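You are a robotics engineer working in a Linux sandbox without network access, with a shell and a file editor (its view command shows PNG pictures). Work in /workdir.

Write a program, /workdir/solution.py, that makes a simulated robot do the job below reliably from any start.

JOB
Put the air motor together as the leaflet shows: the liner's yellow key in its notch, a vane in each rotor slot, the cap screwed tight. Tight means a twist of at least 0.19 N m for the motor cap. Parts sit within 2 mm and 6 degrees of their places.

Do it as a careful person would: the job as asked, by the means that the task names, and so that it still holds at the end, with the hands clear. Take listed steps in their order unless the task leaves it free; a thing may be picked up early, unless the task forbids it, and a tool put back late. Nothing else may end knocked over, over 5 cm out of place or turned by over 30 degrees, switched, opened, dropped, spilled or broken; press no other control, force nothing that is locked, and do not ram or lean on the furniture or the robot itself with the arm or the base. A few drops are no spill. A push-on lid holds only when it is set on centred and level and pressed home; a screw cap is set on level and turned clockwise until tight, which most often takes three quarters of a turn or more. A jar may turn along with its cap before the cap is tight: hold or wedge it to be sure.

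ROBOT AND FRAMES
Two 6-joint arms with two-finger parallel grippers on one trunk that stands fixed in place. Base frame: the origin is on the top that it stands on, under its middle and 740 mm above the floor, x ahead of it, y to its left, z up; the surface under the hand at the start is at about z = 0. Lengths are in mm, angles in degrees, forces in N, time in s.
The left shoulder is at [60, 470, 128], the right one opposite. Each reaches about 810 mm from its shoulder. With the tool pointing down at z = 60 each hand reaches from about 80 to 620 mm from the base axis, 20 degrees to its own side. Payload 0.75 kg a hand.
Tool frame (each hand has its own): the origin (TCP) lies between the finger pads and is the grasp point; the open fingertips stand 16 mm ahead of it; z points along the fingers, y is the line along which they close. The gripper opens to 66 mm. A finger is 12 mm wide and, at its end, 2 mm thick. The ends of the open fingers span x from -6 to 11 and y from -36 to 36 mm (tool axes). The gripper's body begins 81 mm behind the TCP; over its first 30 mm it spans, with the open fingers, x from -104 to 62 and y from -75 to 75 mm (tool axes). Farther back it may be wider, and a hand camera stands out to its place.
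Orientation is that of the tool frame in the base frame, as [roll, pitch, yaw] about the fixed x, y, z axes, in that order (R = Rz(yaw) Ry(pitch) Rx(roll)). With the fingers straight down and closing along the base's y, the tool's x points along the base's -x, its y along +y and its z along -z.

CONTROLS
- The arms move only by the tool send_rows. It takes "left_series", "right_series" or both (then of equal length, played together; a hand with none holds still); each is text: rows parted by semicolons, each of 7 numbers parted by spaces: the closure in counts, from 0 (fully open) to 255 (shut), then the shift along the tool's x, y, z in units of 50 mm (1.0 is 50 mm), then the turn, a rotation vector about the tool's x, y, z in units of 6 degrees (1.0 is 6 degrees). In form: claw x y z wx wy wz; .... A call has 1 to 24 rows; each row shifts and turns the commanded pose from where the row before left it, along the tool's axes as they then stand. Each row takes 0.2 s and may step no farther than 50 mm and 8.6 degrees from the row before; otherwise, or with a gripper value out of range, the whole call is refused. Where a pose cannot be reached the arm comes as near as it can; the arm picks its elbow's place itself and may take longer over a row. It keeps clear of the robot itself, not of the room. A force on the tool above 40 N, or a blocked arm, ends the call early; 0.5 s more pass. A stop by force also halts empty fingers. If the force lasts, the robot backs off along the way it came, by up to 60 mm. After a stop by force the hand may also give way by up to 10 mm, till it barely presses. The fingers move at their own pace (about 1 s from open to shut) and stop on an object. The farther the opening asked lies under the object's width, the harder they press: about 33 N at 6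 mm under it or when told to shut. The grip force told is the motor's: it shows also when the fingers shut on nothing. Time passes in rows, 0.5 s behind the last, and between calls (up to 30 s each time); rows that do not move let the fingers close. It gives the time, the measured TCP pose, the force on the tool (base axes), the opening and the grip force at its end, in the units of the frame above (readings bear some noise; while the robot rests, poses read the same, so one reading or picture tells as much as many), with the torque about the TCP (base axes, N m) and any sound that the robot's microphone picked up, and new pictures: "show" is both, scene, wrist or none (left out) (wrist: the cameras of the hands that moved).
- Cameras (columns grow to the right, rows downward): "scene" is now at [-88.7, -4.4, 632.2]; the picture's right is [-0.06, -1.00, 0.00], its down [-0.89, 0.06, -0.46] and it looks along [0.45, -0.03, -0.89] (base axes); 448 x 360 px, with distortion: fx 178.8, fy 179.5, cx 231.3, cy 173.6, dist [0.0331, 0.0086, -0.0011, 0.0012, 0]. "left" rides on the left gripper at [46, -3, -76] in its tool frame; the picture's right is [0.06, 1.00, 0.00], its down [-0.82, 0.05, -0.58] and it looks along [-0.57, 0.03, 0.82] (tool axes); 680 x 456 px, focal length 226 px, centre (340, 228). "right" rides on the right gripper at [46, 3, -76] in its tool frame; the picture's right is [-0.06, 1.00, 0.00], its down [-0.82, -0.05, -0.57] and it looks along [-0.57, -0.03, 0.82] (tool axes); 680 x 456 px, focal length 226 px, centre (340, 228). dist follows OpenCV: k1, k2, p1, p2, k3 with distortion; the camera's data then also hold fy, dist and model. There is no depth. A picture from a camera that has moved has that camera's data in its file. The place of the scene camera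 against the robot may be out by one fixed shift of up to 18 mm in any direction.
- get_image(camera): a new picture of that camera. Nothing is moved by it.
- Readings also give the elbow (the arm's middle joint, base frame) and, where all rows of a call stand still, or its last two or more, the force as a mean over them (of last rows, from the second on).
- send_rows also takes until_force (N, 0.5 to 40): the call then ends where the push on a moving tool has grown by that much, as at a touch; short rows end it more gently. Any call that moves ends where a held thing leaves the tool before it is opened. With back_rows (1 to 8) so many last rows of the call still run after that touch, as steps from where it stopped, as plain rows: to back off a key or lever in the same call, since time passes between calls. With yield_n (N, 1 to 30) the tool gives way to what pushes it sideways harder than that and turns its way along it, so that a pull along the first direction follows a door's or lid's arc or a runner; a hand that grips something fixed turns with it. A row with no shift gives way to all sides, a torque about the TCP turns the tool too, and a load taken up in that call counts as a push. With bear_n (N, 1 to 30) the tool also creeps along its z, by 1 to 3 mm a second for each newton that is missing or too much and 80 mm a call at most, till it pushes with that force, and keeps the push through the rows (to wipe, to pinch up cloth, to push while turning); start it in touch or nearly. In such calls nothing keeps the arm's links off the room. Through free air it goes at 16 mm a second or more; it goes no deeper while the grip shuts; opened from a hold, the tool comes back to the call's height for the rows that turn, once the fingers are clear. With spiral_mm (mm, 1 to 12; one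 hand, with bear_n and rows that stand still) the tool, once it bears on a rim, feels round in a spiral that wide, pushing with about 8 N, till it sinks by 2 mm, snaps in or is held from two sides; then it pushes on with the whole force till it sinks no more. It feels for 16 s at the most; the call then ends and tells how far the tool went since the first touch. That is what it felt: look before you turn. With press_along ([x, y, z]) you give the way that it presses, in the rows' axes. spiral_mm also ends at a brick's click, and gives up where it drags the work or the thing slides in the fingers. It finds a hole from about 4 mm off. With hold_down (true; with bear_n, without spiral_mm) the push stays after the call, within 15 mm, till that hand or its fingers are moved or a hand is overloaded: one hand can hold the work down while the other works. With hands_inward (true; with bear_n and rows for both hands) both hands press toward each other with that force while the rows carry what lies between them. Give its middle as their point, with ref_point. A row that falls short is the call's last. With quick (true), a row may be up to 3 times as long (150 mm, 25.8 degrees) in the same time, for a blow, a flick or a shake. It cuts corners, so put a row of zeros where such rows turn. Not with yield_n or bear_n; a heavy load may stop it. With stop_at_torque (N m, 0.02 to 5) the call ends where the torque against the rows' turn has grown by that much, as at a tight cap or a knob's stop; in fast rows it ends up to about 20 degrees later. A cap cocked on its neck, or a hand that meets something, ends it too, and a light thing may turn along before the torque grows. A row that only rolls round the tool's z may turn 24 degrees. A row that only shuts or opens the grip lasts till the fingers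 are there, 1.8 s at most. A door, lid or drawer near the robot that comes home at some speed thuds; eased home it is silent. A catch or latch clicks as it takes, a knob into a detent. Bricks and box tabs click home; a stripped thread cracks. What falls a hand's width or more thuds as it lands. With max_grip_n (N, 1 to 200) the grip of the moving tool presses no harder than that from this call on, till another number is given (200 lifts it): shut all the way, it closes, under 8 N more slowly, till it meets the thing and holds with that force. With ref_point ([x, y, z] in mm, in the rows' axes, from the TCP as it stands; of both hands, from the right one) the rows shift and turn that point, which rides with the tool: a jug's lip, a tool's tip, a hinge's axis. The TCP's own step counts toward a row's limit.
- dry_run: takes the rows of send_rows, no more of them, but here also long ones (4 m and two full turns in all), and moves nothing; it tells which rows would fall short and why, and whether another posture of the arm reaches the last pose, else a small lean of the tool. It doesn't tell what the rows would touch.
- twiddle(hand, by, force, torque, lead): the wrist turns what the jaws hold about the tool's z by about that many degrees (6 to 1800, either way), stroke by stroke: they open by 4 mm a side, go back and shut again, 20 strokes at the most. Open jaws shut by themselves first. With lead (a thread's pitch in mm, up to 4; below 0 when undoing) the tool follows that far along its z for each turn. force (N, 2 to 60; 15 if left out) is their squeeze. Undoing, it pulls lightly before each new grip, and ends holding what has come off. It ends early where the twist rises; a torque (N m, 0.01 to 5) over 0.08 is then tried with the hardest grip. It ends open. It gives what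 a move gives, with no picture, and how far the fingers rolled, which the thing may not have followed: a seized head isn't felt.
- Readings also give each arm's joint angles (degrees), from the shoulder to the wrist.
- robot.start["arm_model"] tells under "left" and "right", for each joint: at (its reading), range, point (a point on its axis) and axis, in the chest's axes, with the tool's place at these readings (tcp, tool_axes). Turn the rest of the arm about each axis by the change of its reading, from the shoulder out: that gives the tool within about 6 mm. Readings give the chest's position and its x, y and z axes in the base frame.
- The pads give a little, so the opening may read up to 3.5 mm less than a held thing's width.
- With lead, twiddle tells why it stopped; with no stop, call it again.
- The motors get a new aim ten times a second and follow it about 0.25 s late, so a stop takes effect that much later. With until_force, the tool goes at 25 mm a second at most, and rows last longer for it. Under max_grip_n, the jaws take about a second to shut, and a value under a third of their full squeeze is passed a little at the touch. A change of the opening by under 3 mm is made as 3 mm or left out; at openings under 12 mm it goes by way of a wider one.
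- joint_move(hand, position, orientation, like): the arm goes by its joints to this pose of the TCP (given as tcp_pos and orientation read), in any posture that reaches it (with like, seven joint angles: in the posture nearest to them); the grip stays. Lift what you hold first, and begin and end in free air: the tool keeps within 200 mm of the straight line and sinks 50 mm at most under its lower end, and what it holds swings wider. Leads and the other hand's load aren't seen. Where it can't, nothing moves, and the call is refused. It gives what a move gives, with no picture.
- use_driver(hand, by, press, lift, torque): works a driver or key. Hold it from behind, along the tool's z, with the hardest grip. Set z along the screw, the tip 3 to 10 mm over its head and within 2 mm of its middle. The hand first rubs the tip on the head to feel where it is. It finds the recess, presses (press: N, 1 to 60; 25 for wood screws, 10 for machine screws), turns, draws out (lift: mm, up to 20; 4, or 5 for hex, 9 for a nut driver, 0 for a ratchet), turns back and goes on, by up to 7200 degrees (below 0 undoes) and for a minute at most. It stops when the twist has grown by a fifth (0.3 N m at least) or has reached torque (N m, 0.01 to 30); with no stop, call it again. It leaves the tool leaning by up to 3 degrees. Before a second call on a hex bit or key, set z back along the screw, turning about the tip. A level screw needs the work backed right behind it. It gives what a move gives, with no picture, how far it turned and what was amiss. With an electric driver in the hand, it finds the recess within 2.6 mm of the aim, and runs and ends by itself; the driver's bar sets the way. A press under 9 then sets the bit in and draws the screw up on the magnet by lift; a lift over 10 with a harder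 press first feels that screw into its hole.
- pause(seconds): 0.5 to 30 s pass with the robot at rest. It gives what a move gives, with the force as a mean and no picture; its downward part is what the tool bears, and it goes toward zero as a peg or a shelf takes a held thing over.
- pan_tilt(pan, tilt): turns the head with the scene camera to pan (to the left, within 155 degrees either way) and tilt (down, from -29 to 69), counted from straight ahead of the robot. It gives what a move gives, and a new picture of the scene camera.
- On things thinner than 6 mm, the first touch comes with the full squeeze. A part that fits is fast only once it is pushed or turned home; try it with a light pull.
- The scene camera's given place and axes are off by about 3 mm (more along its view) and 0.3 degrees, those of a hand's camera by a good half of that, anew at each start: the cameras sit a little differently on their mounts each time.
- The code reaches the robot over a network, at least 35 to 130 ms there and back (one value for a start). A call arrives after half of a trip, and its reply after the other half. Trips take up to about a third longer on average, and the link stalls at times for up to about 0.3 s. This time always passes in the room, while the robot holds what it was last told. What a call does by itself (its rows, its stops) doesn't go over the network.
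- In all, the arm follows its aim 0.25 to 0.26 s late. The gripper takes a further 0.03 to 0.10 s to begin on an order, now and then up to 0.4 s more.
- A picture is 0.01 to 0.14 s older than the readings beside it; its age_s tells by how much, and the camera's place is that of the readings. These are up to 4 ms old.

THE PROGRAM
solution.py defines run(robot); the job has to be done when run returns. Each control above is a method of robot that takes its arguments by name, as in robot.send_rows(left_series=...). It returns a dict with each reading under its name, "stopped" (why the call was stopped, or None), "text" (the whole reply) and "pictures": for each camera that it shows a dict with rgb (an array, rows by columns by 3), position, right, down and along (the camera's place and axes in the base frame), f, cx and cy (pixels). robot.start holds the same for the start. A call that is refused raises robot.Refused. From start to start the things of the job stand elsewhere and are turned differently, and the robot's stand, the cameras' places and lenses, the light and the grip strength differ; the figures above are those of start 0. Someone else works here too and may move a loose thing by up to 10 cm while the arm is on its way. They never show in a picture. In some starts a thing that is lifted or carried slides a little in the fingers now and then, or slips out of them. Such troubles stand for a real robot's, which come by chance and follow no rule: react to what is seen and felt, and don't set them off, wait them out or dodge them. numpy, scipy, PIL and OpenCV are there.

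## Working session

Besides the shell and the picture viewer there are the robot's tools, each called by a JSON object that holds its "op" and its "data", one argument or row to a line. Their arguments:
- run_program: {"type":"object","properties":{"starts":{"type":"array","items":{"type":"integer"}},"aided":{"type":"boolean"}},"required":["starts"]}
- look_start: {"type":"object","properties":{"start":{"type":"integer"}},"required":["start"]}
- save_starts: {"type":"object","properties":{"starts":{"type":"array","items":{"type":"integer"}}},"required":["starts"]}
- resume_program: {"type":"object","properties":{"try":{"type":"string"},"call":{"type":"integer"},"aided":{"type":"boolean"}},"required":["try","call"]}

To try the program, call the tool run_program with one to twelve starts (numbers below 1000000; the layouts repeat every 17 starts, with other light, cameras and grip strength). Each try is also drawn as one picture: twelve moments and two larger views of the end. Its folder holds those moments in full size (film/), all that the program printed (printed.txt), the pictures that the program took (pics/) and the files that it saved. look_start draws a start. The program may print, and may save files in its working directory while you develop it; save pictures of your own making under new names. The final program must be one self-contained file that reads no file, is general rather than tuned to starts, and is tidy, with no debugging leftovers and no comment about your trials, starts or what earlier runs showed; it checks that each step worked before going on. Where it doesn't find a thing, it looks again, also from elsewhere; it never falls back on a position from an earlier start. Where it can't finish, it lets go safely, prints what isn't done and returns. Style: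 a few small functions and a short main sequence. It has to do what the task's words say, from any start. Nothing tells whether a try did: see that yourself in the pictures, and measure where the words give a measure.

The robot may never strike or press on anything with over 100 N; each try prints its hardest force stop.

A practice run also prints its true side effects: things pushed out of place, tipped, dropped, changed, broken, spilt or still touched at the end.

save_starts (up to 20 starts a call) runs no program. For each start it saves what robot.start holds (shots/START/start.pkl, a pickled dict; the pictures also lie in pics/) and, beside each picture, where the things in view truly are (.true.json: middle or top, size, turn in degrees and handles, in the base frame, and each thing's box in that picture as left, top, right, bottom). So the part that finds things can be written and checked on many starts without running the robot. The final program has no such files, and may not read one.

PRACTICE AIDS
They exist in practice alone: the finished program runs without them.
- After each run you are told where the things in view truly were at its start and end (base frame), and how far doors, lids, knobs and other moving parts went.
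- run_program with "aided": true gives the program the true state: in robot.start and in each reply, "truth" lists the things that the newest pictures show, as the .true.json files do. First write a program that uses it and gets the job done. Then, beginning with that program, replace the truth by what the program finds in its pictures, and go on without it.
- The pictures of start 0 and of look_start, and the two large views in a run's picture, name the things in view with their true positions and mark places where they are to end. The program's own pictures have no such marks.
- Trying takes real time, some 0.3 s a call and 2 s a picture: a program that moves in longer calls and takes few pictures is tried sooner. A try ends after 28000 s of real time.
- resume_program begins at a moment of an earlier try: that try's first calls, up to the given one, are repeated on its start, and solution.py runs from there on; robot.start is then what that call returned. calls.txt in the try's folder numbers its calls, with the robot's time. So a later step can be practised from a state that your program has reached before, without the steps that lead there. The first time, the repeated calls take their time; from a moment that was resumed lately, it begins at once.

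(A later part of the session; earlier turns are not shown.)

View /workdir/view/a.png

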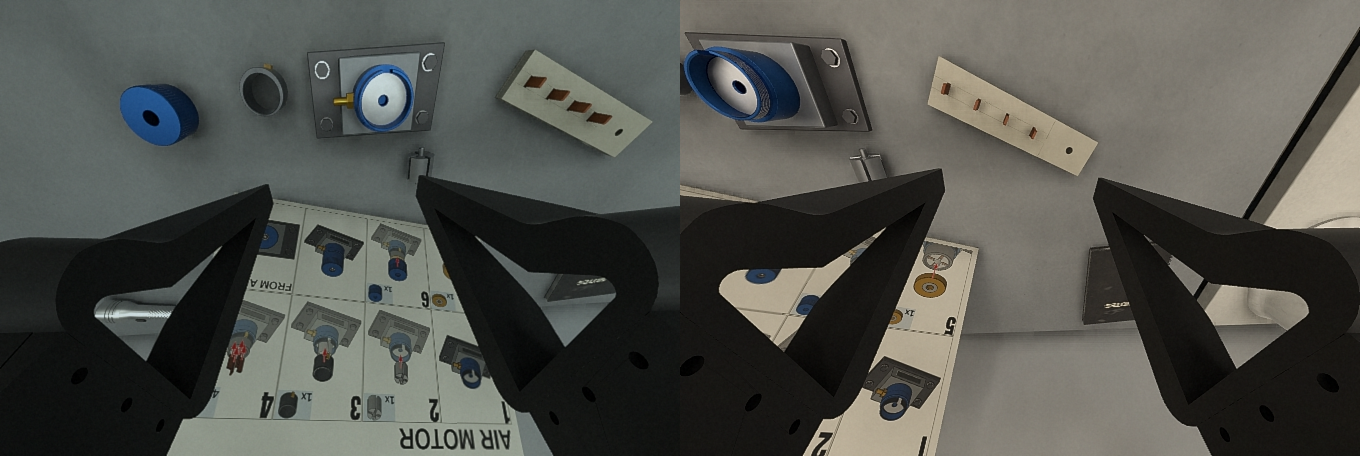

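```bash
cd /workdir; cat > lib0.py <<'E'
import numpy as np, cv2, pickle
from scipy.spatial.transform import Rotation as Rot
np.set_printoptions(precision=2, suppress=True, linewidth=200)
def pose(r,h):
    return np.array(r[h+'_tcp_pos'],float), Rot.from_euler('xyz',r[h+'_orientation'],degrees=True).as_matrix()
def down(yaw=0,pitch=0):
    return Rot.from_euler('z',yaw,degrees=True).as_matrix()@Rot.from_euler('y',-pitch,degrees=True).as_matrix()@np.diag([-1.,1,-1])
def rows(p0,R0,p1,R1,claw,step=30,ang=8,n=None):
    rv=Rot.from_matrix(R0.T@R1).as_rotvec()
    if n is None: n=max(1,int(np.ceil(max(np.linalg.norm(p1-p0)/step,np.degrees(np.linalg.norm(rv))/ang))))
    out=[];R=R0
    for i in range(n):
        d=R.T@(p1-p0)/n/50; w=np.degrees(rv)/n/6
        out.append('%d %.5f %.5f %.5f %.5f %.5f %.5f'%(claw,*d,*w))
        R=R@Rot.from_rotvec(rv/n).as_matrix()
    return out
class Arm:
    def __init__(s,robot,h):
        s.robot=robot;s.h=h;s.r=robot.start;s.p,s.R=pose(s.r,h);s.claw=0
    def send(s,rw,**k):
        for i in range(0,len(rw),24):
            s.r=s.robot.send_rows(**{s.h+'_series':';'.join(rw[i:i+24])},**k)
        return s.r
    def go(s,p,R,step=30,**k):
        p=np.array(p,float)
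        r=s.send(rows(s.p,s.R,p,R,s.claw,step),**k)
        s.p,s.R=p,R
        pm,Rm=pose(r,s.h)
        print(s.h,'go',p,'err',pm-p,np.degrees(Rot.from_matrix(Rm@R.T).as_rotvec()),'F',r[s.h+'_force'],r['stopped'],r['clock'],r[s.h+'_joint angles'])
        return r
    def pic(s):
        return s.robot.get_image(camera=s.h)
E
cat lib0.py > solution.py; cat >> solution.py <<'E'
def run(robot):
    L=Arm(robot,'left');A=Arm(robot,'right')
    print(robot.start.keys())
    print(robot.start.get('truth'))
    r=L.go([300,330,250],down())
    print(r['text']); print(r.keys())
    r=A.go([400,-60,200],down(0,40),show='both')
    print(r['text'])
    r=A.pic(); print(r.keys(), r['text'])
    A.go([440,-100,200],down(0,10),show='wrist')
    A.go([470,-100,150],down(0,60),show='wrist')
    A.go([470,-100,230],down(0,60),show='wrist')
    A.go([470,60,230],down(0,60),show='wrist')
    A.go([470,60,150],down(0,60),show='wrist')
    A.go([400,-30,150],down(0,0),show='wrist')
    A.go([350,-30,120],down(0,0),show='wrist')
    A.go([350,-30,120],down(0,0),show='wrist')
    A.go([350,-30,120],down(0,0),show='wrist')
    A.go([350,-30,120],down(0,-20),show='wrist')
    A.go([414,-102,100],down(0,0),show='wrist')
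    A.go([405,-232,60],down(0,0),show='wrist')
    A.go([405,-232,120],down(0,0))
    A.go([252,-175,120],down(0,0))
    A.go([252,-175,80],down(0,0),show='wrist')
    A.go([252,-275,200],down(0,0))
    L.go([211,37,150],down(0,0))
    L.go([211,37,85],down(0,0),show='wrist')
    L.go([246,184,85],down(0,0),show='wrist')
    L.go([246,184,60],down(-17,0),show='wrist')
    L.go([246,184,160],down(-17,0),show='wrist')
E
```

```text
(no output)
```

{"op": "run_program", "data": {
  "starts": [0],
  "aided": true
}}

```text
start 0: the program ran to its end; ended at 36 s after 24 calls; force stops 0; side effects: none; picture: runs/003_start0/film.png
truly, at the start (base frame, mm): slotted rotor middle [211.0, 37.0, 27.0], turned -149.0 degrees; rotor vane middle [266.0, 253.0, 21.0], turned -17.0 degrees; rotor vane middle [256.0, 219.0, 21.0], turned -17.0 degrees; rotor vane middle [246.0, 184.0, 21.0], turned -17.0 degrees; rotor vane middle [235.0, 150.0, 21.0], turned -17.0 degrees; cylinder liner middle [414.0, -102.0, 17.0], turned 23.0 degrees; brass end plate middle [405.0, -232.0, 5.0], turned 168.0 degrees; motor cap middle [252.0, -175.0, 22.0], turned 152.0 degrees; vane block middle [261.0, 234.0, 8.0], turned -107.0 degrees; leaflet middle [602.0, -15.0, 133.0], turned -88.0 degrees
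truly, at the end (base frame, mm): slotted rotor middle [211.0, 37.0, 27.0], turned -149.0 degrees; rotor vane middle [266.0, 253.0, 21.0], turned -17.0 degrees; rotor vane middle [256.0, 219.0, 21.0], turned -17.0 degrees; rotor vane middle [246.0, 184.0, 21.0], turned -17.0 degrees; rotor vane middle [235.0, 150.0, 21.0], turned -17.0 degrees; cylinder liner middle [414.0, -102.0, 17.0], turned 23.0 degrees; brass end plate middle [405.0, -232.0, 5.0], turned 168.0 degrees; motor cap middle [252.0, -175.0, 22.0], turned 152.0 degrees; vane block middle [261.0, 234.0, 8.0], turned -107.0 degrees; leaflet middle [602.0, -15.0, 133.0], turned -88.0 degrees
60. 230.] err [  1.  -11.8   0.5] [-0.45 -0.    0.12] F [-2.5, -6.5, -1.0] None 10.6 [65.3, 56.9, 0.0, 15.9, -53.4, 78.7, 61.8]
right go [470.  60. 150.] err [  0.3  -9.9 -19.2] [-1.54  0.86  0.11] F [6.8, 17.4, -1.2] None 12.0 [65.5, 53.1, 0.0, 42.0, -58.5, 67.0, 80.1]
right go [400. -30. 150.] err [ 1.8 -9.3 -6. ] [-0.5 -0.   0.2] F [-1.9, -2.7, -2.5] None 14.2 [51.7, 45.2, 0.0, 35.9, -0.2, 99.3, 51.4]
right go [350. -30. 120.] err [  2.  -11.5 -14.5] [-1.5   1.    0.11] F [8.9, 11.8, 1.5] None 15.3 [55.7, 36.5, 0.0, 58.9, 0.0, 86.4, 55.5]
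right go [350. -30. 120.] err [  1.2 -11.8 -14.7] [-1.5   1.    0.11] F [9.2, 12.0, 1.5] None 16.1 [55.8, 36.3, 0.0, 59.3, 0.0, 86.2, 55.6]
right go [350. -30. 120.] err [  1.1 -11.8 -14.6] [-1.5   1.    0.21] F [8.8, 12.5, 0.5] None 17.0 [55.8, 36.3, 0.0, 59.4, 0.0, 86.2, 55.6]
right go [350. -30. 120.] err [  1.  -10.6   3.5] [ 0.28 -0.7   0.3 ] F [-9.6, -11.5, -3.0] None 18.2 [50.2, 46.6, 0.0, 39.4, 15.4, 106.0, 52.6]
right go [ 414. -102.  100.] err [ -0.8  -9.8 -13.8] [-1.    1.7  -0.09] F [10.6, 9.4, -0.2] None 19.7 [45.2, 33.6, 0.0, 67.8, 0.5, 80.6, 45.2]
right go [ 405. -232.   60.] err [-0.3 -9.6 -9.6] [-0.6   1.5   0.01] F [7.8, 5.6, -1.8] None 21.3 [33.3, 19.2, 0.0, 99.0, 0.4, 63.5, 33.1]
right go [ 405. -232.  120.] err [ -0.8 -12.1 -12.2] [-0.5   1.4   0.01] F [0.7, 0.4, -4.2] None 22.4 [33.1, 14.5, 0.0, 94.2, 0.4, 72.8, 32.9]
right go [ 252. -175.  120.] err [  2.9 -11.5  -4.3] [-0.6  0.5 -0.1] F [4.8, 7.1, 0.8] None 24.2 [55.4, 1.7, 0.0, 110.0, 0.2, 69.2, 55.4]
right go [ 252. -175.   80.] err [ 2.3 -9.4  8.5] [ 1.   -0.6   0.01] F [0.7, -0.5, 3.2] None 25.2 [55.7, 2.9, 0.0, 114.2, 0.1, 61.8, 55.5]
right go [ 252. -275.  200.] err [  0.6 -12.   -7.5] [-0.3  0.6  0. ] F [1.2, 2.3, -4.5] None 27.1 [43.4, -16.7, 0.0, 114.4, 0.2, 83.0, 43.3]
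left go [211.  37. 150.] err [1.2 1.8 2. ] [ 0.  -0.2  0.1] F [-3.9, 9.7, -3.3] None 29.9 [70.6, 20.2, 0.0, 76.9, -0.2, 82.9, 70.7]
left go [211.  37.  85.] err [ 1.8 -0.3  5.5] [-0.3 -0.4  0.1] F [0.7, -1.6, 2.4] None 31.1 [70.7, 23.0, 0.0, 84.6, -0.2, 72.0, 70.8]
left go [246. 184.  85.] err [-0.9 -0.6 -4.5] [ 0.9  0.2 -0.1] F [4.5, -6.4, -0.3] None 33.0 [57.3, 4.1, 0.0, 114.4, -0.4, 62.4, 57.3]
left go [246. 184.  60.] err [ 0.3 -1.1  6.3] [-0.61 -0.65  0.4 ] F [0.6, -1.3, 3.6] None 34.2 [57.1, 4.5, 0.0, 116.8, -0.2, 57.8, 40.7]
left go [246. 184. 160.] err [ -3.8   1.2 -10.8] [ 1.07  0.41 -0.01] F [0.4, 0.4, -4.4] None 35.7 [57.5, -1.2, 0.0, 106.8, -0.2, 75.6, 40.5]
```

```bash
cd /workdir; ls runs/003_start0 runs/003_start0/pics; cat runs/003_start0/printed.txt | cut -c1-900; cat runs/003_start0/calls.txt | cut -c1-200 | head -8
```

```text
runs/003_start0:
calls.txt
film
film.png
pics
printed.txt
solution.py

runs/003_start0/pics:
000_left.json
000_left.png
000_right.json
000_right.png
000_scene.json
000_scene.png
002_right.json
002_right.png
002_scene.json
002_scene.png
003_right.json
003_right.png
004_right.json
004_right.png
005_right.json
005_right.png
006_right.json
006_right.png
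007_right.json
007_right.png
009_right.json
009_right.png
010_right.json
010_right.png
011_right.json
011_right.png
012_right.json
012_right.png
014_right.json
014_right.png
015_right.json
015_right.png
016_right.json
016_right.png
017_right.json
017_right.png
021_right.json
021_right.png
025_left.json
025_left.png
026_left.json
026_left.png
028_left.json
028_left.png
029_left.json
029_left.png
dict_keys(['stopped', 'text', 'clock', 'left_tcp_pos', 'left_orientation', 'left_force', 'left_torque', 'left_gripper_width', 'left_grip_force', 'left_joint angles', 'left_elbow', 'right_tcp_pos', 'right_orientation', 'right_force', 'right_torque', 'right_gripper_width', 'right_grip_force', 'right_joint angles', 'right_elbow', 'chest position', 'chest axes', 'head pan, tilt', 'truth', 'pictures', 'arm_model'])
[{'name': 'slotted rotor', 'centre': [211.0, 37.0, 27.0], 'size': [34.0, 34.0, 53.0], 'yaw': -149.0, 'tilt': 0, 'foot_top_z': [0.0, 53.0]}, {'name': 'rotor vane', 'centre': [266.0, 253.0, 21.0], 'size': [10.0, 3.0, 33.0], 'yaw': -17.0, 'tilt': 0, 'foot_top_z': [4.0, 37.0]}, {'name': 'rotor vane', 'centre': [256.0, 219.0, 21.0], 'size': [10.0, 3.0, 33.0], 'yaw': -17.0, 'tilt': 0, 'foot_top_z': [4.0, 37.0]}, {'name': 'rotor vane', 'centre': [246.0, 184.0, 21.0], 'size': [10.0, 3.0, 33.0], 'yaw': -17.0, 'tilt': 0, 'foot_top_z': [4.0, 37.0]}, {'name': 'rotor vane', 'centre': [235.0, 150.0, 21.0], 'size': [10.0, 3.0, 33.0], 'yaw': -17.0, 'tilt': 0, 'foot_top_z': [4.0, 37.0]}, {'name': 'cylinder liner', 'centre': [414.0, -102.0, 17.0], 'size': [46.0, 49.0, 34.0], 'yaw': 23.0, 'tilt': 0, 'foot_top_z': [0.0, 34.0]}, {'name': 'brass end plate', 'centre': [405.0, -232.0, 5.0], 'size': [46.0, 46.0,
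left go [300. 330. 250.] err [ 1.8 -3.9 -2. ] [0.1 0.5 0.1] F [5.3, -3.5, 3.3] None 1.8 [30.6, -14.4, 0.0, 101.6, 0.2, 93.3, 30.7]
clock: 1.8
left_tcp_pos: [301.8, 326.1, 248.0]
left_orientation: [179.9, -0.5, -179.9]
left_force: [5.3, -3.5, 3.3]
left_torque: [-0.05, -0.11, 0.06]
left_gripper_width: 65.9
left_grip_force: 0.0
left_joint angles: [30.6, -14.4, 0.0, 101.6, 0.2, 93.3, 30.7]
left_elbow: [46.1, 478.1, 432.9]
right_tcp_pos: [333.0, -117.5, 243.4]
right_orientation: [-179.7, -0.5, -179.9]
right_force: [-2.2, -2.2, -2.8]
right_torque: [0.12, -0.13, -0.02]
right_gripper_width: 65.9
right_grip_force: 0.0
right_joint angles: [52.1, 18.6, 0.0, 61.9, 0.2, 100.1, 52.0]
right_elbow: [152.9, -350.1, 392.9]
left joints allow a turn about the tool's z of: [200.0, -140.0]
chest position: [0.0, -0.1, 128.0]
chest axes: [[1.0, 0.0, 0.0], [0.0, 1.0, 0.0], [0.0, 0.0, 1.0]]
head pan, tilt: [-3.6, 62.9]
dict_keys(['stopped', 'text', 'clock', 'left_tcp_pos', 'left_orientation', 'left_force', 'left_torque', 'left_gripper_width', 'left_grip_force', 'left_joint angles', 'left_elbow', 'right_tcp_pos', 'right_orientation', 'right_force', 'right_torque', 'right_gripper_width', 'right_grip_force', 'right_joint angles', 'right_elbow', "left joints allow a turn about the tool's z of", 'chest position', 'chest axes', 'head pan, tilt', 'truth', 'pictures'])
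right go [400. -60. 200.] err [ 0.3 -1.6  8. ] [ 0.92 -0.01 -0.33] F [0.3, 0.8, 2.7] None 3.7 [62.5, 20.3, 0.0, 75.0, -37.5, 68.0, 72.3]
clock: 3.7
left_tcp_pos: [301.2, 328.1, 247.5]
left_orientation: [179.9, -0.6, -179.8]
left_force: [7.0, -4.2, 3.1]
left_torque: [0.07, 0.02, 0.03]
left_gripper_width: 65.9
left_grip_force: 0.0
left_joint angles: [30.3, -14.6, 0.0, 101.9, 0.2, 93.3, 30.5]
left_elbow: [44.8, 479.0, 433.1]
right_tcp_pos: [400.3, -61.6, 208.0]
right_orientation: [178.8, 40.0, 178.9]
right_force: [0.3, 0.8, 2.7]
right_torque: [-0.12, 0.13, -0.1]
right_gripper_width: 65.9
right_grip_force: 0.1
right_joint angles: [62.5, 20.3, 0.0, 75.0, -37.5, 68.0, 72.3]
right_elbow: [134.0, -327.9, 389.2]
right joints allow a turn about the tool's z of: [100.0, -240.0]
chest position: [0.0, -0.1, 128.0]
chest axes: [[1.0, 0.0, 0.0], [0.0, 1.0, 0.0], [0.0, 0.0, 1.0]]
head pan, tilt: [-3.6, 62.9]
dict_keys(['stopped', 'text', 'taken', 'truth', 'pictures']) taken
right go [ 440. -100.  200.] err [-0.6  0.2  3.4] [ 0.3  -0.5   0.15] F [-8.5, -10.2, -3.9] None 5.4 [47.1, 31.6, 0.0, 49.3, -7.4, 91.7, 46.2]
right go [ 470. -100.  150.] err [ 2.5 -0.8 -1.2] [ 0.31  0.7  -0.48] F [2.3, 3.8, 0.2] None 7.4 [56.9, 22.8, 0.0, 92.9, -70.3, 50.1, 99.6]
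right go [ 470. -100.  230.] err [  2.1   3.2 -19.3] [-1.65  1.06  0.14] F [1.8, 1.0, -4.5] None 8.7 [57.3, 19.5, 0.0, 85.4, -62.3, 55.3, 85.0]
right go [470.  60. 230.] err [  1.  -11.8   0.5] [-0.45 -0.    0.12] F [-2.5, -6.5, -1.0] None 10.6 [65.3, 56.9, 0.0, 15.9, -53.4, 78.7, 61.8]
right go [470.  60. 150.] err [  0.3  -9.9 -19.2] [-1.54  0.86  0.11] F [6.8, 17.4, -1.2] None 12.0 [65.5, 53.1, 0.0, 42.0, -58.5, 67.0, 80.1]
right go [400. -30. 150.] err [ 1.8 -9.3 -6. ] [-0.5 -0.   0.2] F [-1.9, -2.7, -2.5] None 14.2 [51.7, 45.2, 0.0, 35.9, -0.2, 99.3, 51.4]
right go [350. -30. 120.] err [  2.  -11.5 -14.5] [-1.5   1.    0.11] F [8.9, 11.8, 1.5] None 15.3 [55.7, 36.5, 0.0, 58.9, 0.0, 86.4, 55.5]
right go [350. -30. 120.] err [  1.2 -11.8 -14.7] [-1.5   1.    0.11] F [9.2, 12.0, 1.5] None 16.1 [55.8, 36.3, 0.0, 59.3, 0.0, 86.2, 55.6]
right go [350. -30. 120.] err [  1.1 -11.8 -14.6] [-1.5   1.    0.21] F [8.8, 12.5, 0.5] None 17.0 [55.8, 36.3, 0.0, 59.4, 0.0, 86.2, 55.6]
right go [350. -30. 120.] err [  1.  -10.6   3.5] [ 0.28 -0.7   0.3 ] F [-9.6, -11.5, -3.0] None 18.2 [50.2, 46.6, 0.0, 39.4, 15.4, 106.0, 52.6]
right go [ 414. -102.  100.] err [ -0.8  -9.8 -13.8] [-1.    1.7  -0.09] F [10.6, 9.4, -0.2] None 19.7 [45.2, 33.6, 0.0, 67.8, 0.5, 80.6, 45.2]
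right go [ 405. -232.   60.] err [-0.3 -9.6 -9.6] [-0.6   1.5   0.01] F [7.8, 5.6, -1.8] None 21.3 [33.3, 19.2, 0.0, 99.0, 0.4, 63.5, 33.1]
right go [ 405. -232.  120.] err [ -0.8 -12.1 -12.2] [-0.5   1.4   0.01] F [0.7, 0.4, -4.2] None 22.4 [33.1, 14.5, 0.0, 94.2, 0.4, 72.8, 32.9]
right go [ 252. -175.  120.] err [  2.9 -11.5  -4.3] [-0.6  0.5 -0.1] F [4.8, 7.1, 0.8] None 24.2 [55.4, 1.7, 0.0, 110.0, 0.2, 69.2, 55.4]
right go [ 252. -175.   80.] err [ 2.3 -9.4  8.5] [ 1.   -0.6   0.01] F [0.7, -0.5, 3.2] None 25.2 [55.7, 2.9, 0.0, 114.2, 0.1, 61.8, 55.5]
right go [ 252. -275.  200.] err [  0.6 -12.   -7.5] [-0.3  0.6  0. ] F [1.2, 2.3, -4.5] None 27.1 [43.4, -16.7, 0.0, 114.4, 0.2, 83.0, 43.3]
left go [211.  37. 150.] err [1.2 1.8 2. ] [ 0.  -0.2  0.1] F [-3.9, 9.7, -3.3] None 29.9 [70.6, 20.2, 0.0, 76.9, -0.2, 82.9, 70.7]
left go [211.  37.  85.] err [ 1.8 -0.3  5.5] [-0.3 -0.4  0.1] F [0.7, -1.6, 2.4] None 31.1 [70.7, 23.0, 0.0, 84.6, -0.2, 72.0, 70.8]
left go [246. 184.  85.] err [-0.9 -0.6 -4.5] [ 0.9  0.2 -0.1] F [4.5, -6.4, -0.3] None 33.0 [57.3, 4.1, 0.0, 114.4, -0.4, 62.4, 57.3]
left go [246. 184.  60.] err [ 0.3 -1.1  6.3] [-0.61 -0.65  0.4 ] F [0.6, -1.3, 3.6] None 34.2 [57.1, 4.5, 0.0, 116.8, -0.2, 57.8, 40.7]
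left go [246. 184. 160.] err [ -3.8   1.2 -10.8] [ 1.07  0.41 -0.01] F [0.4, 0.4, -4.4] None 35.7 [57.5, -1.2, 0.0, 106.8, -0.2, 75.6, 40.5]
1 1.8 s send_rows
2 3.7 s send_rows
3 3.9 s get_image
4 5.4 s send_rows
5 7.4 s send_rows
6 8.7 s send_rows
7 10.6 s send_rows
8 12.0 s send_rows
```

View /workdir/runs/003_start0/film.png

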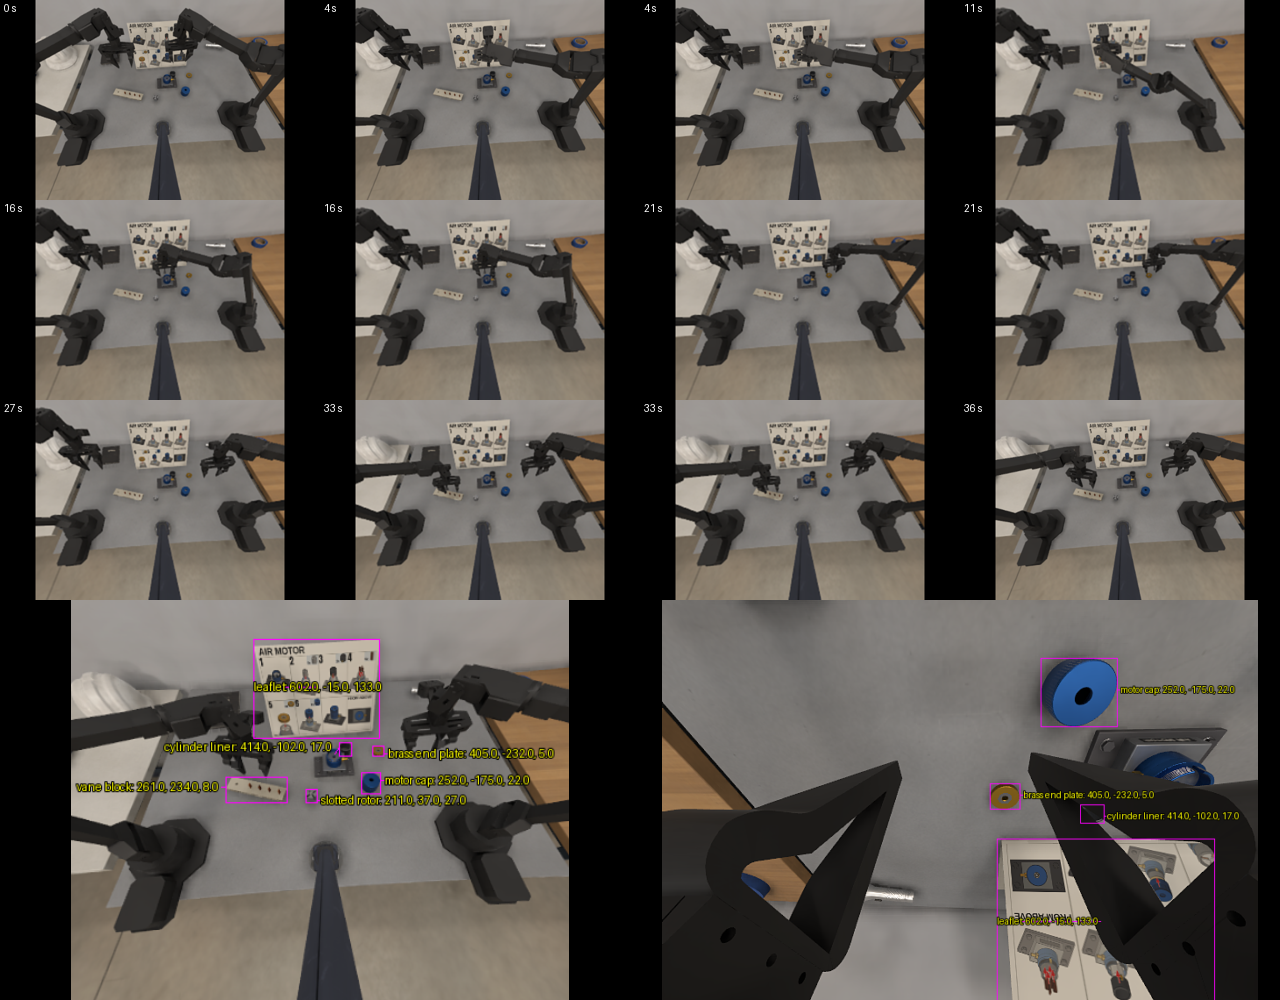

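```bash
cd /workdir; cat > tile.py <<'E'
import sys, cv2, numpy as np
def tile(ims,cols):
    h=max(i.shape[0] for i in ims);w=max(i.shape[1] for i in ims)
    ims=[cv2.copyMakeBorder(i,0,h-i.shape[0],0,w-i.shape[1],cv2.BORDER_CONSTANT) for i in ims]
    while len(ims)%cols: ims.append(np.zeros_like(ims[0]))
    return np.vstack([np.hstack(ims[i:i+cols]) for i in range(0,len(ims),cols)])
if __name__=='__main__':
    out=sys.argv[1];cols=int(sys.argv[2]);ims=[]
    rot='-r' in sys.argv
    for f in sys.argv[3:]:
        if f=='-r':continue
        im=cv2.imread(f)
        if rot: im=im[::-1,::-1].copy()
        cv2.putText(im,f.split('/')[-1][:-4],(5,15),0,0.5,(0,255,255),1);ims.append(im)
    cv2.imwrite(out,tile(ims,cols))
E
P=runs/003_start0/pics; python3 tile.py view/a.png 2 -r $P/00[2567]_right.png $P/009_right.png $P/004_right.png;  python3 tile.py view/b.png 2 $P/01[014567]_right.png;  python3 tile.py view/c.png 2 $P/021_right.png $P/02[5689]_left.png
```

```text
(no output)
```

View /workdir/view/a.png

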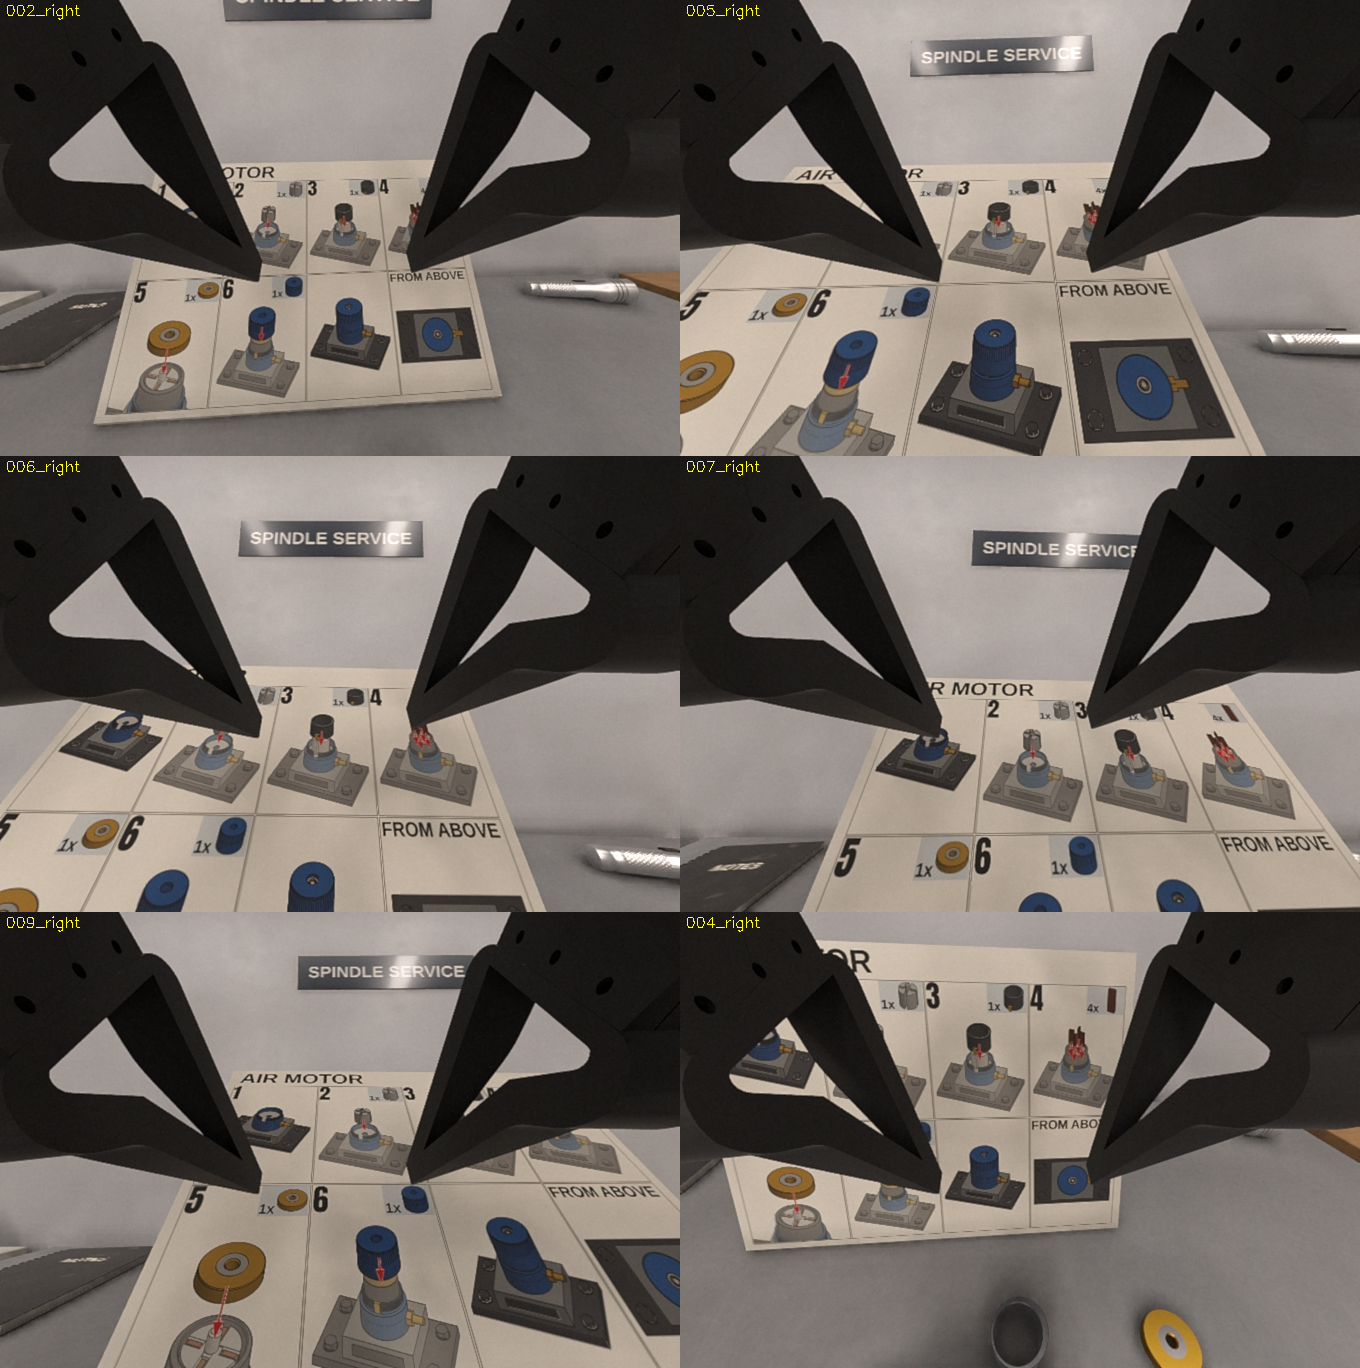

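View /workdir/view/b.png

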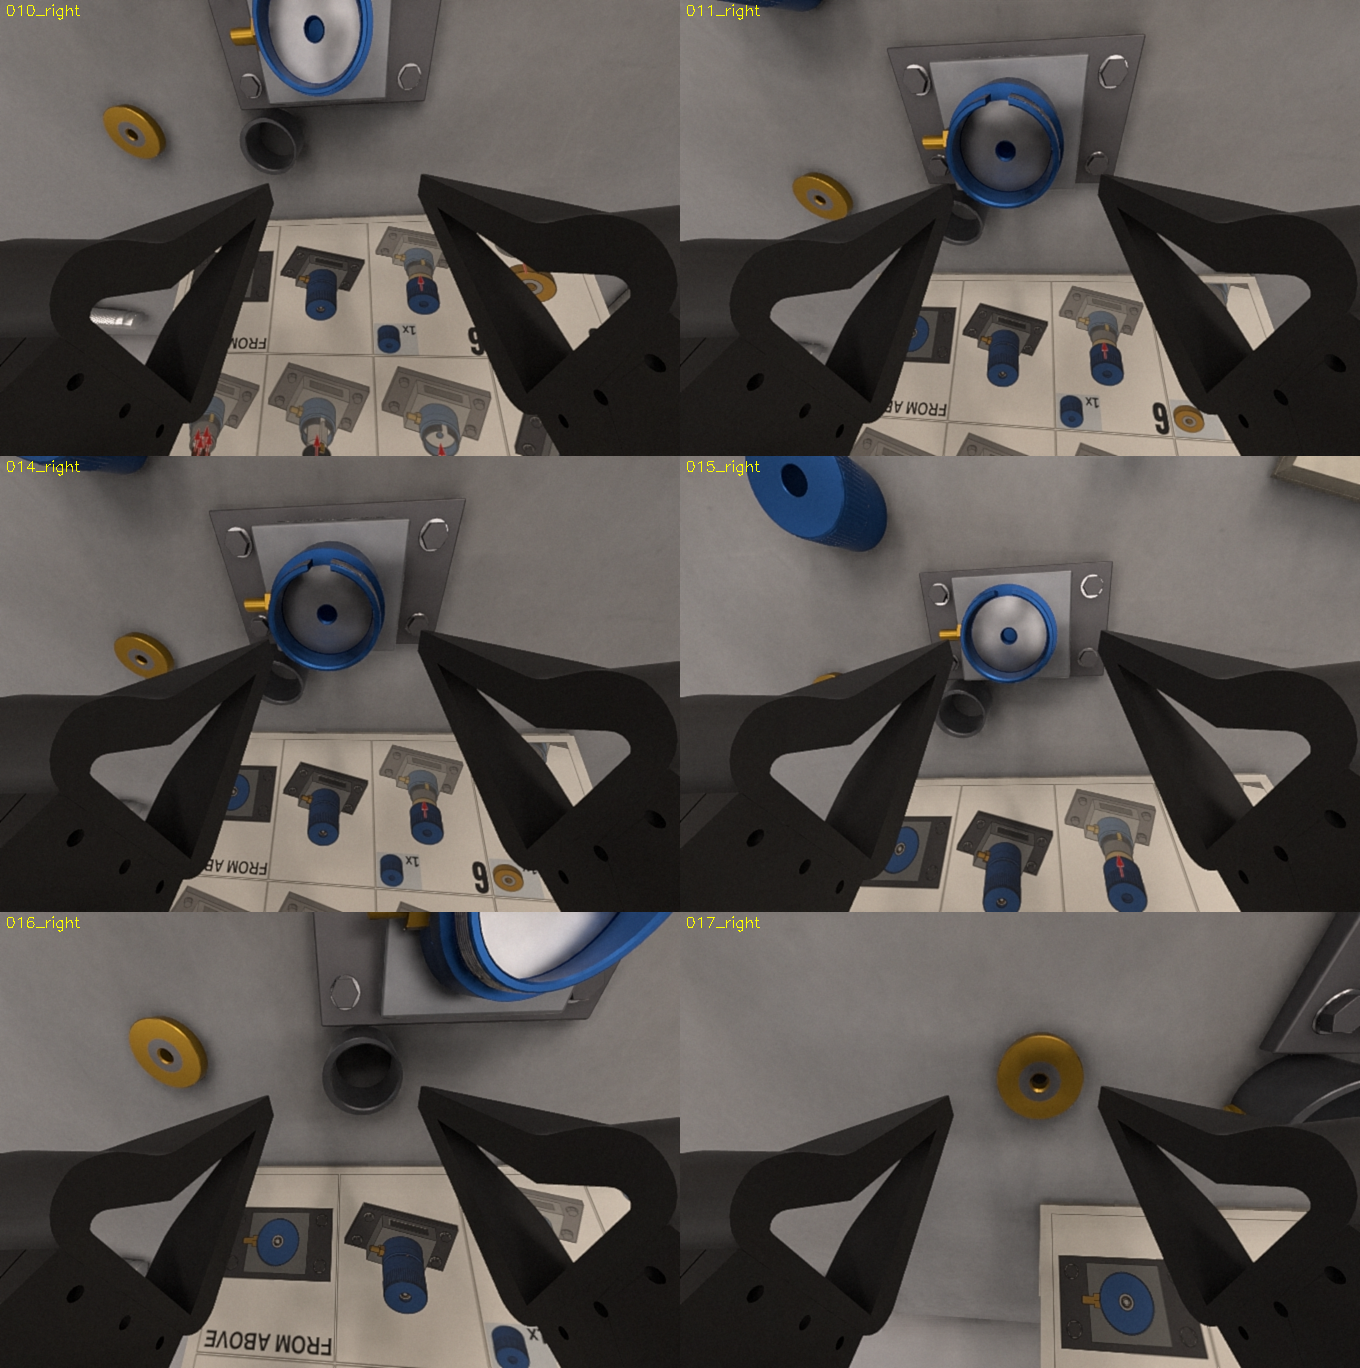

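View /workdir/view/c.png

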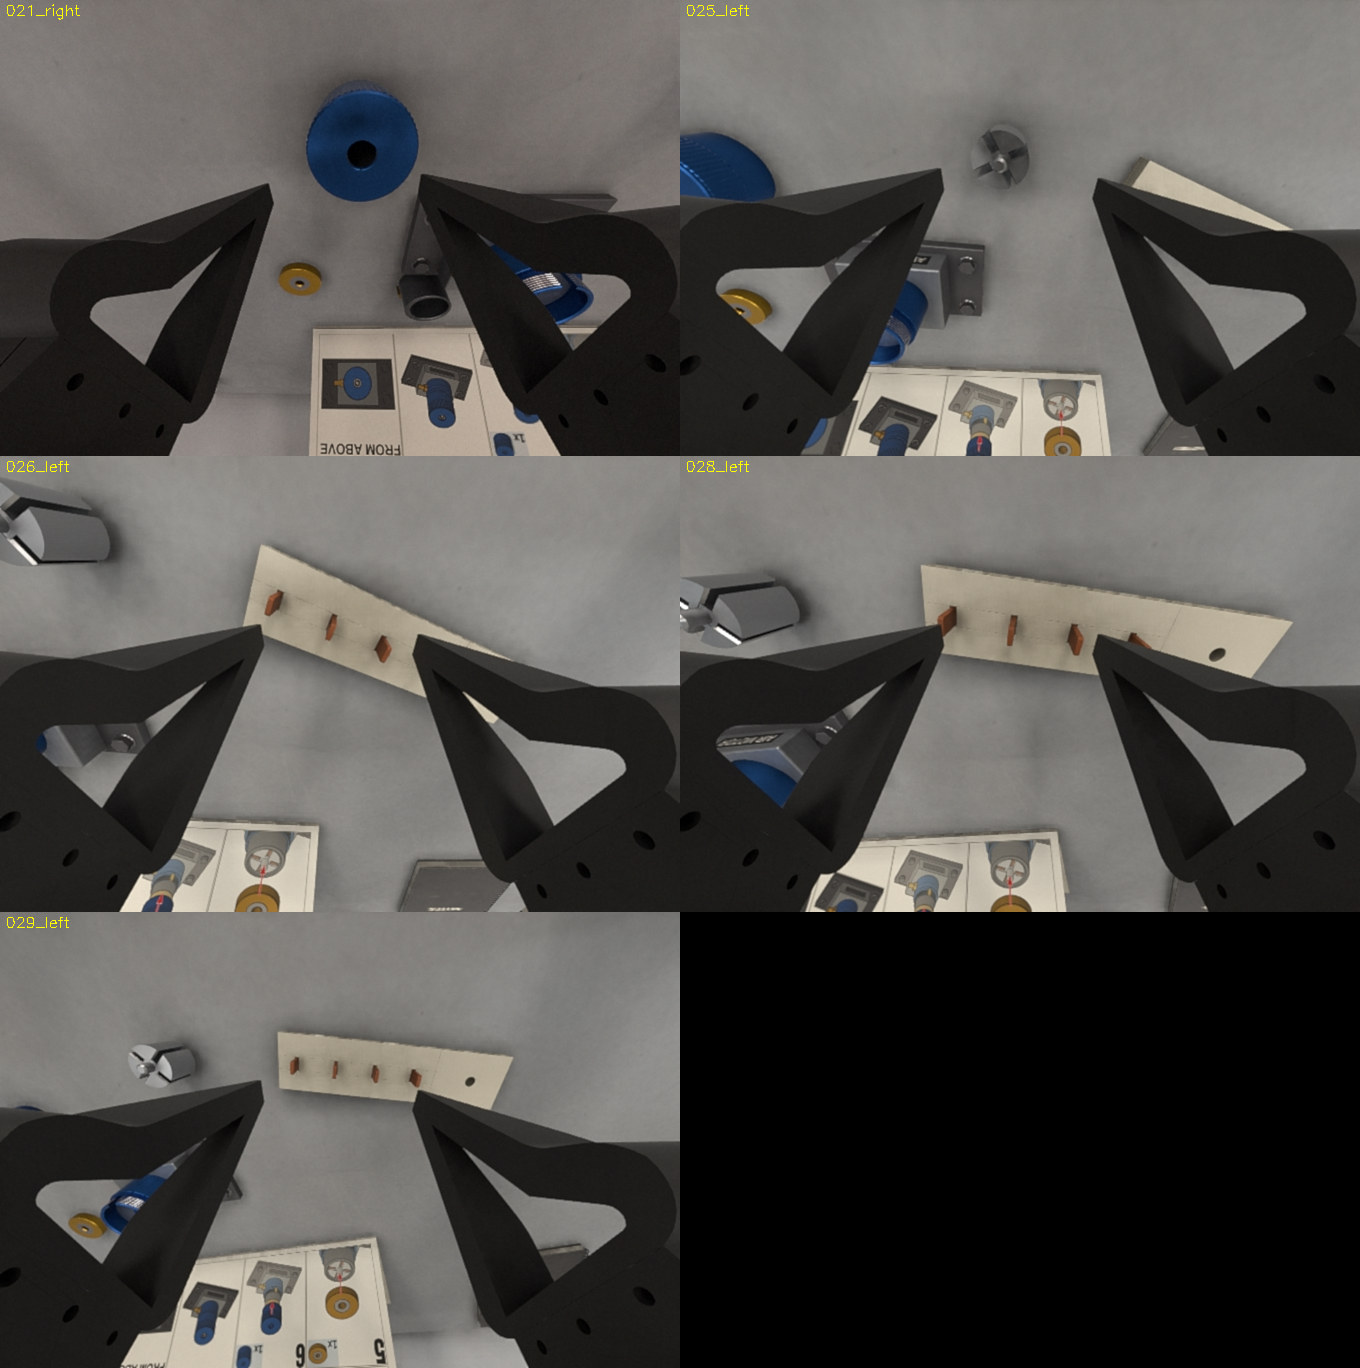

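```bash
cd /workdir; cat lib0.py > solution.py; cat >> solution.py <<'E'
def campose(target,yaw,pitch,dist,row=90):
    R=down(yaw,pitch)
    a=np.array([-0.57,0,0.82]);d=np.array([-0.82,0,-0.57])
    ray=a+d*(row-228)/226; ray/=np.linalg.norm(ray)
    return np.array(target)-R@(np.array([46,0,-76])+ray*dist),R
def run(robot):
    L=Arm(robot,'left');A=Arm(robot,'right')
    L.go([300,330,250],down())
    # leaflet
    for y,z in ((30,190),(-70,190),(-160,190),(130,70)):
        x=520+z*0.62
        p,R=campose([x,y,z],20,45,135)
        A.go(p-R[:,2]*20,R)
        A.go(p,R,show='wrist')
    A.go([330,-100,220],down(0,0))
    H=[338,-42,70]
    for yaw,pitch,d in ((0,0,125),(0,30,135),(45,45,135),(90,45,135),(90,0,125),(135,45,135),(60,70,150)):
        p,R=campose(H,yaw,pitch,d,130)
        A.go(p+[0,0,30],R)
        A.go(p,R,show='wrist')
    A.go([300,-200,200],down(60,0))
    for T,yaw,pitch,d in (([414,-102,25],90,45,125),([414,-102,34],90,0,120),([405,-232,5],60,45,130)):
        p,R=campose(T,yaw,pitch,d,130)
        A.go(p+[0,0,50],R)
        A.go(p,R,show='wrist')
        A.go(p+[0,0,50],R)
    A.go([300,-350,200],down(0,0))
    for T,yaw,pitch,d in (([211,37,40],-60,0,120),([211,37,30],-60,35,125),([211,37,30],-90,60,125),([211,37,30],-90,70,130)):
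        p,R=campose(T,yaw,pitch,d,140)
        L.go(p+[0,0,50],R)
        L.go(p,R,show='wrist')
        L.go(p+[0,0,50],R)
E
```

```text
(no output)
```

{"op": "run_program", "data": {
  "starts": [0]
}}

```text
start 0: the program ran to its end; ended at 68 s after 47 calls; force stops 0; side effects: none; picture: runs/004_start0/film.png
truly, at the start (base frame, mm): slotted rotor middle [211.0, 37.0, 27.0], turned -149.0 degrees; rotor vane middle [266.0, 253.0, 21.0], turned -17.0 degrees; rotor vane middle [256.0, 219.0, 21.0], turned -17.0 degrees; rotor vane middle [246.0, 184.0, 21.0], turned -17.0 degrees; rotor vane middle [235.0, 150.0, 21.0], turned -17.0 degrees; cylinder liner middle [414.0, -102.0, 17.0], turned 23.0 degrees; brass end plate middle [405.0, -232.0, 5.0], turned 168.0 degrees; motor cap middle [252.0, -175.0, 22.0], turned 152.0 degrees; vane block middle [261.0, 234.0, 8.0], turned -107.0 degrees; leaflet middle [602.0, -15.0, 133.0], turned -88.0 degrees
truly, at the end (base frame, mm): slotted rotor middle [211.0, 37.0, 27.0], turned -149.0 degrees; rotor vane middle [235.0, 150.0, 21.0], turned -17.0 degrees; cylinder liner middle [414.0, -102.0, 17.0], turned 23.0 degrees; brass end plate middle [405.0, -232.0, 5.0], turned 168.0 degrees; motor cap middle [252.0, -175.0, 22.0], turned 152.0 degrees; vane block middle [261.0, 234.0, 8.0], turned -107.0 degrees; leaflet middle [602.0, -15.0, 133.0], turned -88.0 degrees
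.6  -10.3 ] F [-5.5, -7.7, -2.8] None 45.4 [57.6, 11.6, 0.0, 80.6, 20.3, 102.3, -20.2]
right go [ 394.02 -251.02  105.8 ] err [-245.62  -34.08  119.6 ] [ -4.3   25.04 -10.58] F [3.1, 1.8, 3.5] None 47.5 [51.4, -50.2, 0.0, 134.4, 14.4, 67.7, 7.0]
right go [ 394.02 -251.02   55.8 ] err [-266.22  -37.88  125.7 ] [ -4.28  24.77 -10.68] F [3.8, 4.3, 2.9] None 48.5 [60.8, -54.3, 0.0, 144.2, 9.7, 60.1, 16.0]
right go [ 394.02 -251.02  105.8 ] err [-248.42  -38.98  117.4 ] [ -3.68  24.25 -10.53] F [-4.5, -2.8, -4.3] None 49.5 [51.5, -52.1, 0.0, 135.8, 14.2, 67.3, 7.0]
right go [ 300. -350.  200.] err [-207.8   -6.4  142.5] [ 0.24 19.21 -4.27] F [-4.2, -1.6, -5.4] None 52.0 [48.5, -35.5, 0.0, 101.0, 18.3, 125.3, 62.0]
left go [219.96  21.47 130.67] err [0.64 3.43 2.43] [ 0.06 -0.31  0.5 ] F [-4.4, 9.6, -2.5] None 55.0 [70.3, 24.0, 0.0, 74.7, -0.3, 81.3, 10.8]
left go [219.96  21.47  80.67] err [ 2.24 -0.17  7.03] [-0.33 -0.42  0.5 ] F [0.6, -2.1, 3.3] None 56.0 [70.3, 26.5, 0.0, 79.4, -0.3, 73.6, 10.8]
left go [219.96  21.47 130.67] err [  0.94   0.13 -14.87] [1.77 0.33 0.19] F [-1.1, 1.6, -3.6] None 57.1 [70.4, 26.6, 0.0, 73.9, -0.3, 81.4, 10.6]
left go [204.81  47.73 126.91] err [ 1.39 -0.83 -6.31] [1.46 0.07 0.15] F [2.5, -7.8, -0.1] None 58.8 [74.8, 2.7, 0.0, 114.7, -17.2, 31.1, 27.0]
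left go [204.81  47.73  76.91] err [ 1.99 -1.33  7.39] [-0.44 -0.44  0.12] F [0.5, -1.5, 3.6] None 59.9 [74.8, 5.9, 0.0, 119.4, -24.3, 21.8, 34.8]
left go [204.81  47.73 126.91] err [  0.09   2.77 -11.61] [ 1.5  -0.    0.01] F [-0.1, -0.1, -5.7] None 61.0 [74.9, 2.6, 0.0, 116.0, -18.0, 30.0, 27.8]
left go [211.    68.05 117.28] err [ 1.1  -1.35  7.52] [-0.32 -1.04  0.12] F [0.2, -2.0, 3.4] None 62.9 [56.9, -0.8, 0.0, 133.9, 106.7, 29.1, -127.6]
left go [211.    68.05  67.28] err [ 2.   -1.45  6.62] [-0.41 -0.84 -0.02] F [0.5, -0.2, 4.0] None 64.0 [56.6, 8.0, 0.0, 136.4, 122.9, 34.3, -146.8]
left go [211.    68.05 117.28] err [ -2.     1.45 -10.18] [ 1.09  0.77 -0.09] F [0.5, 0.4, -5.1] None 65.2 [56.7, 1.3, 0.0, 134.8, 107.9, 30.0, -128.7]
left go [211.    79.02 111.88] err [-0.1  -2.42  5.82] [-0.23 -1.02 -0.28] F [0.1, -1.2, 4.7] None 66.2 [53.8, 2.7, 0.0, 140.2, 126.1, 43.3, -150.0]
left go [211.    79.02  61.88] err [ 1.   -2.92  5.72] [-0.41 -0.74 -0.13] F [1.3, -2.3, 4.6] None 67.3 [53.6, 13.4, 0.0, 141.3, 134.3, 51.1, -161.9]
left go [211.    79.02 111.88] err [-2.    1.48 -8.78] [ 0.89  0.71 -0.07] F [-0.8, 0.2, -5.7] None 68.3 [53.5, 4.6, 0.0, 141.1, 126.7, 44.2, -150.3]
```

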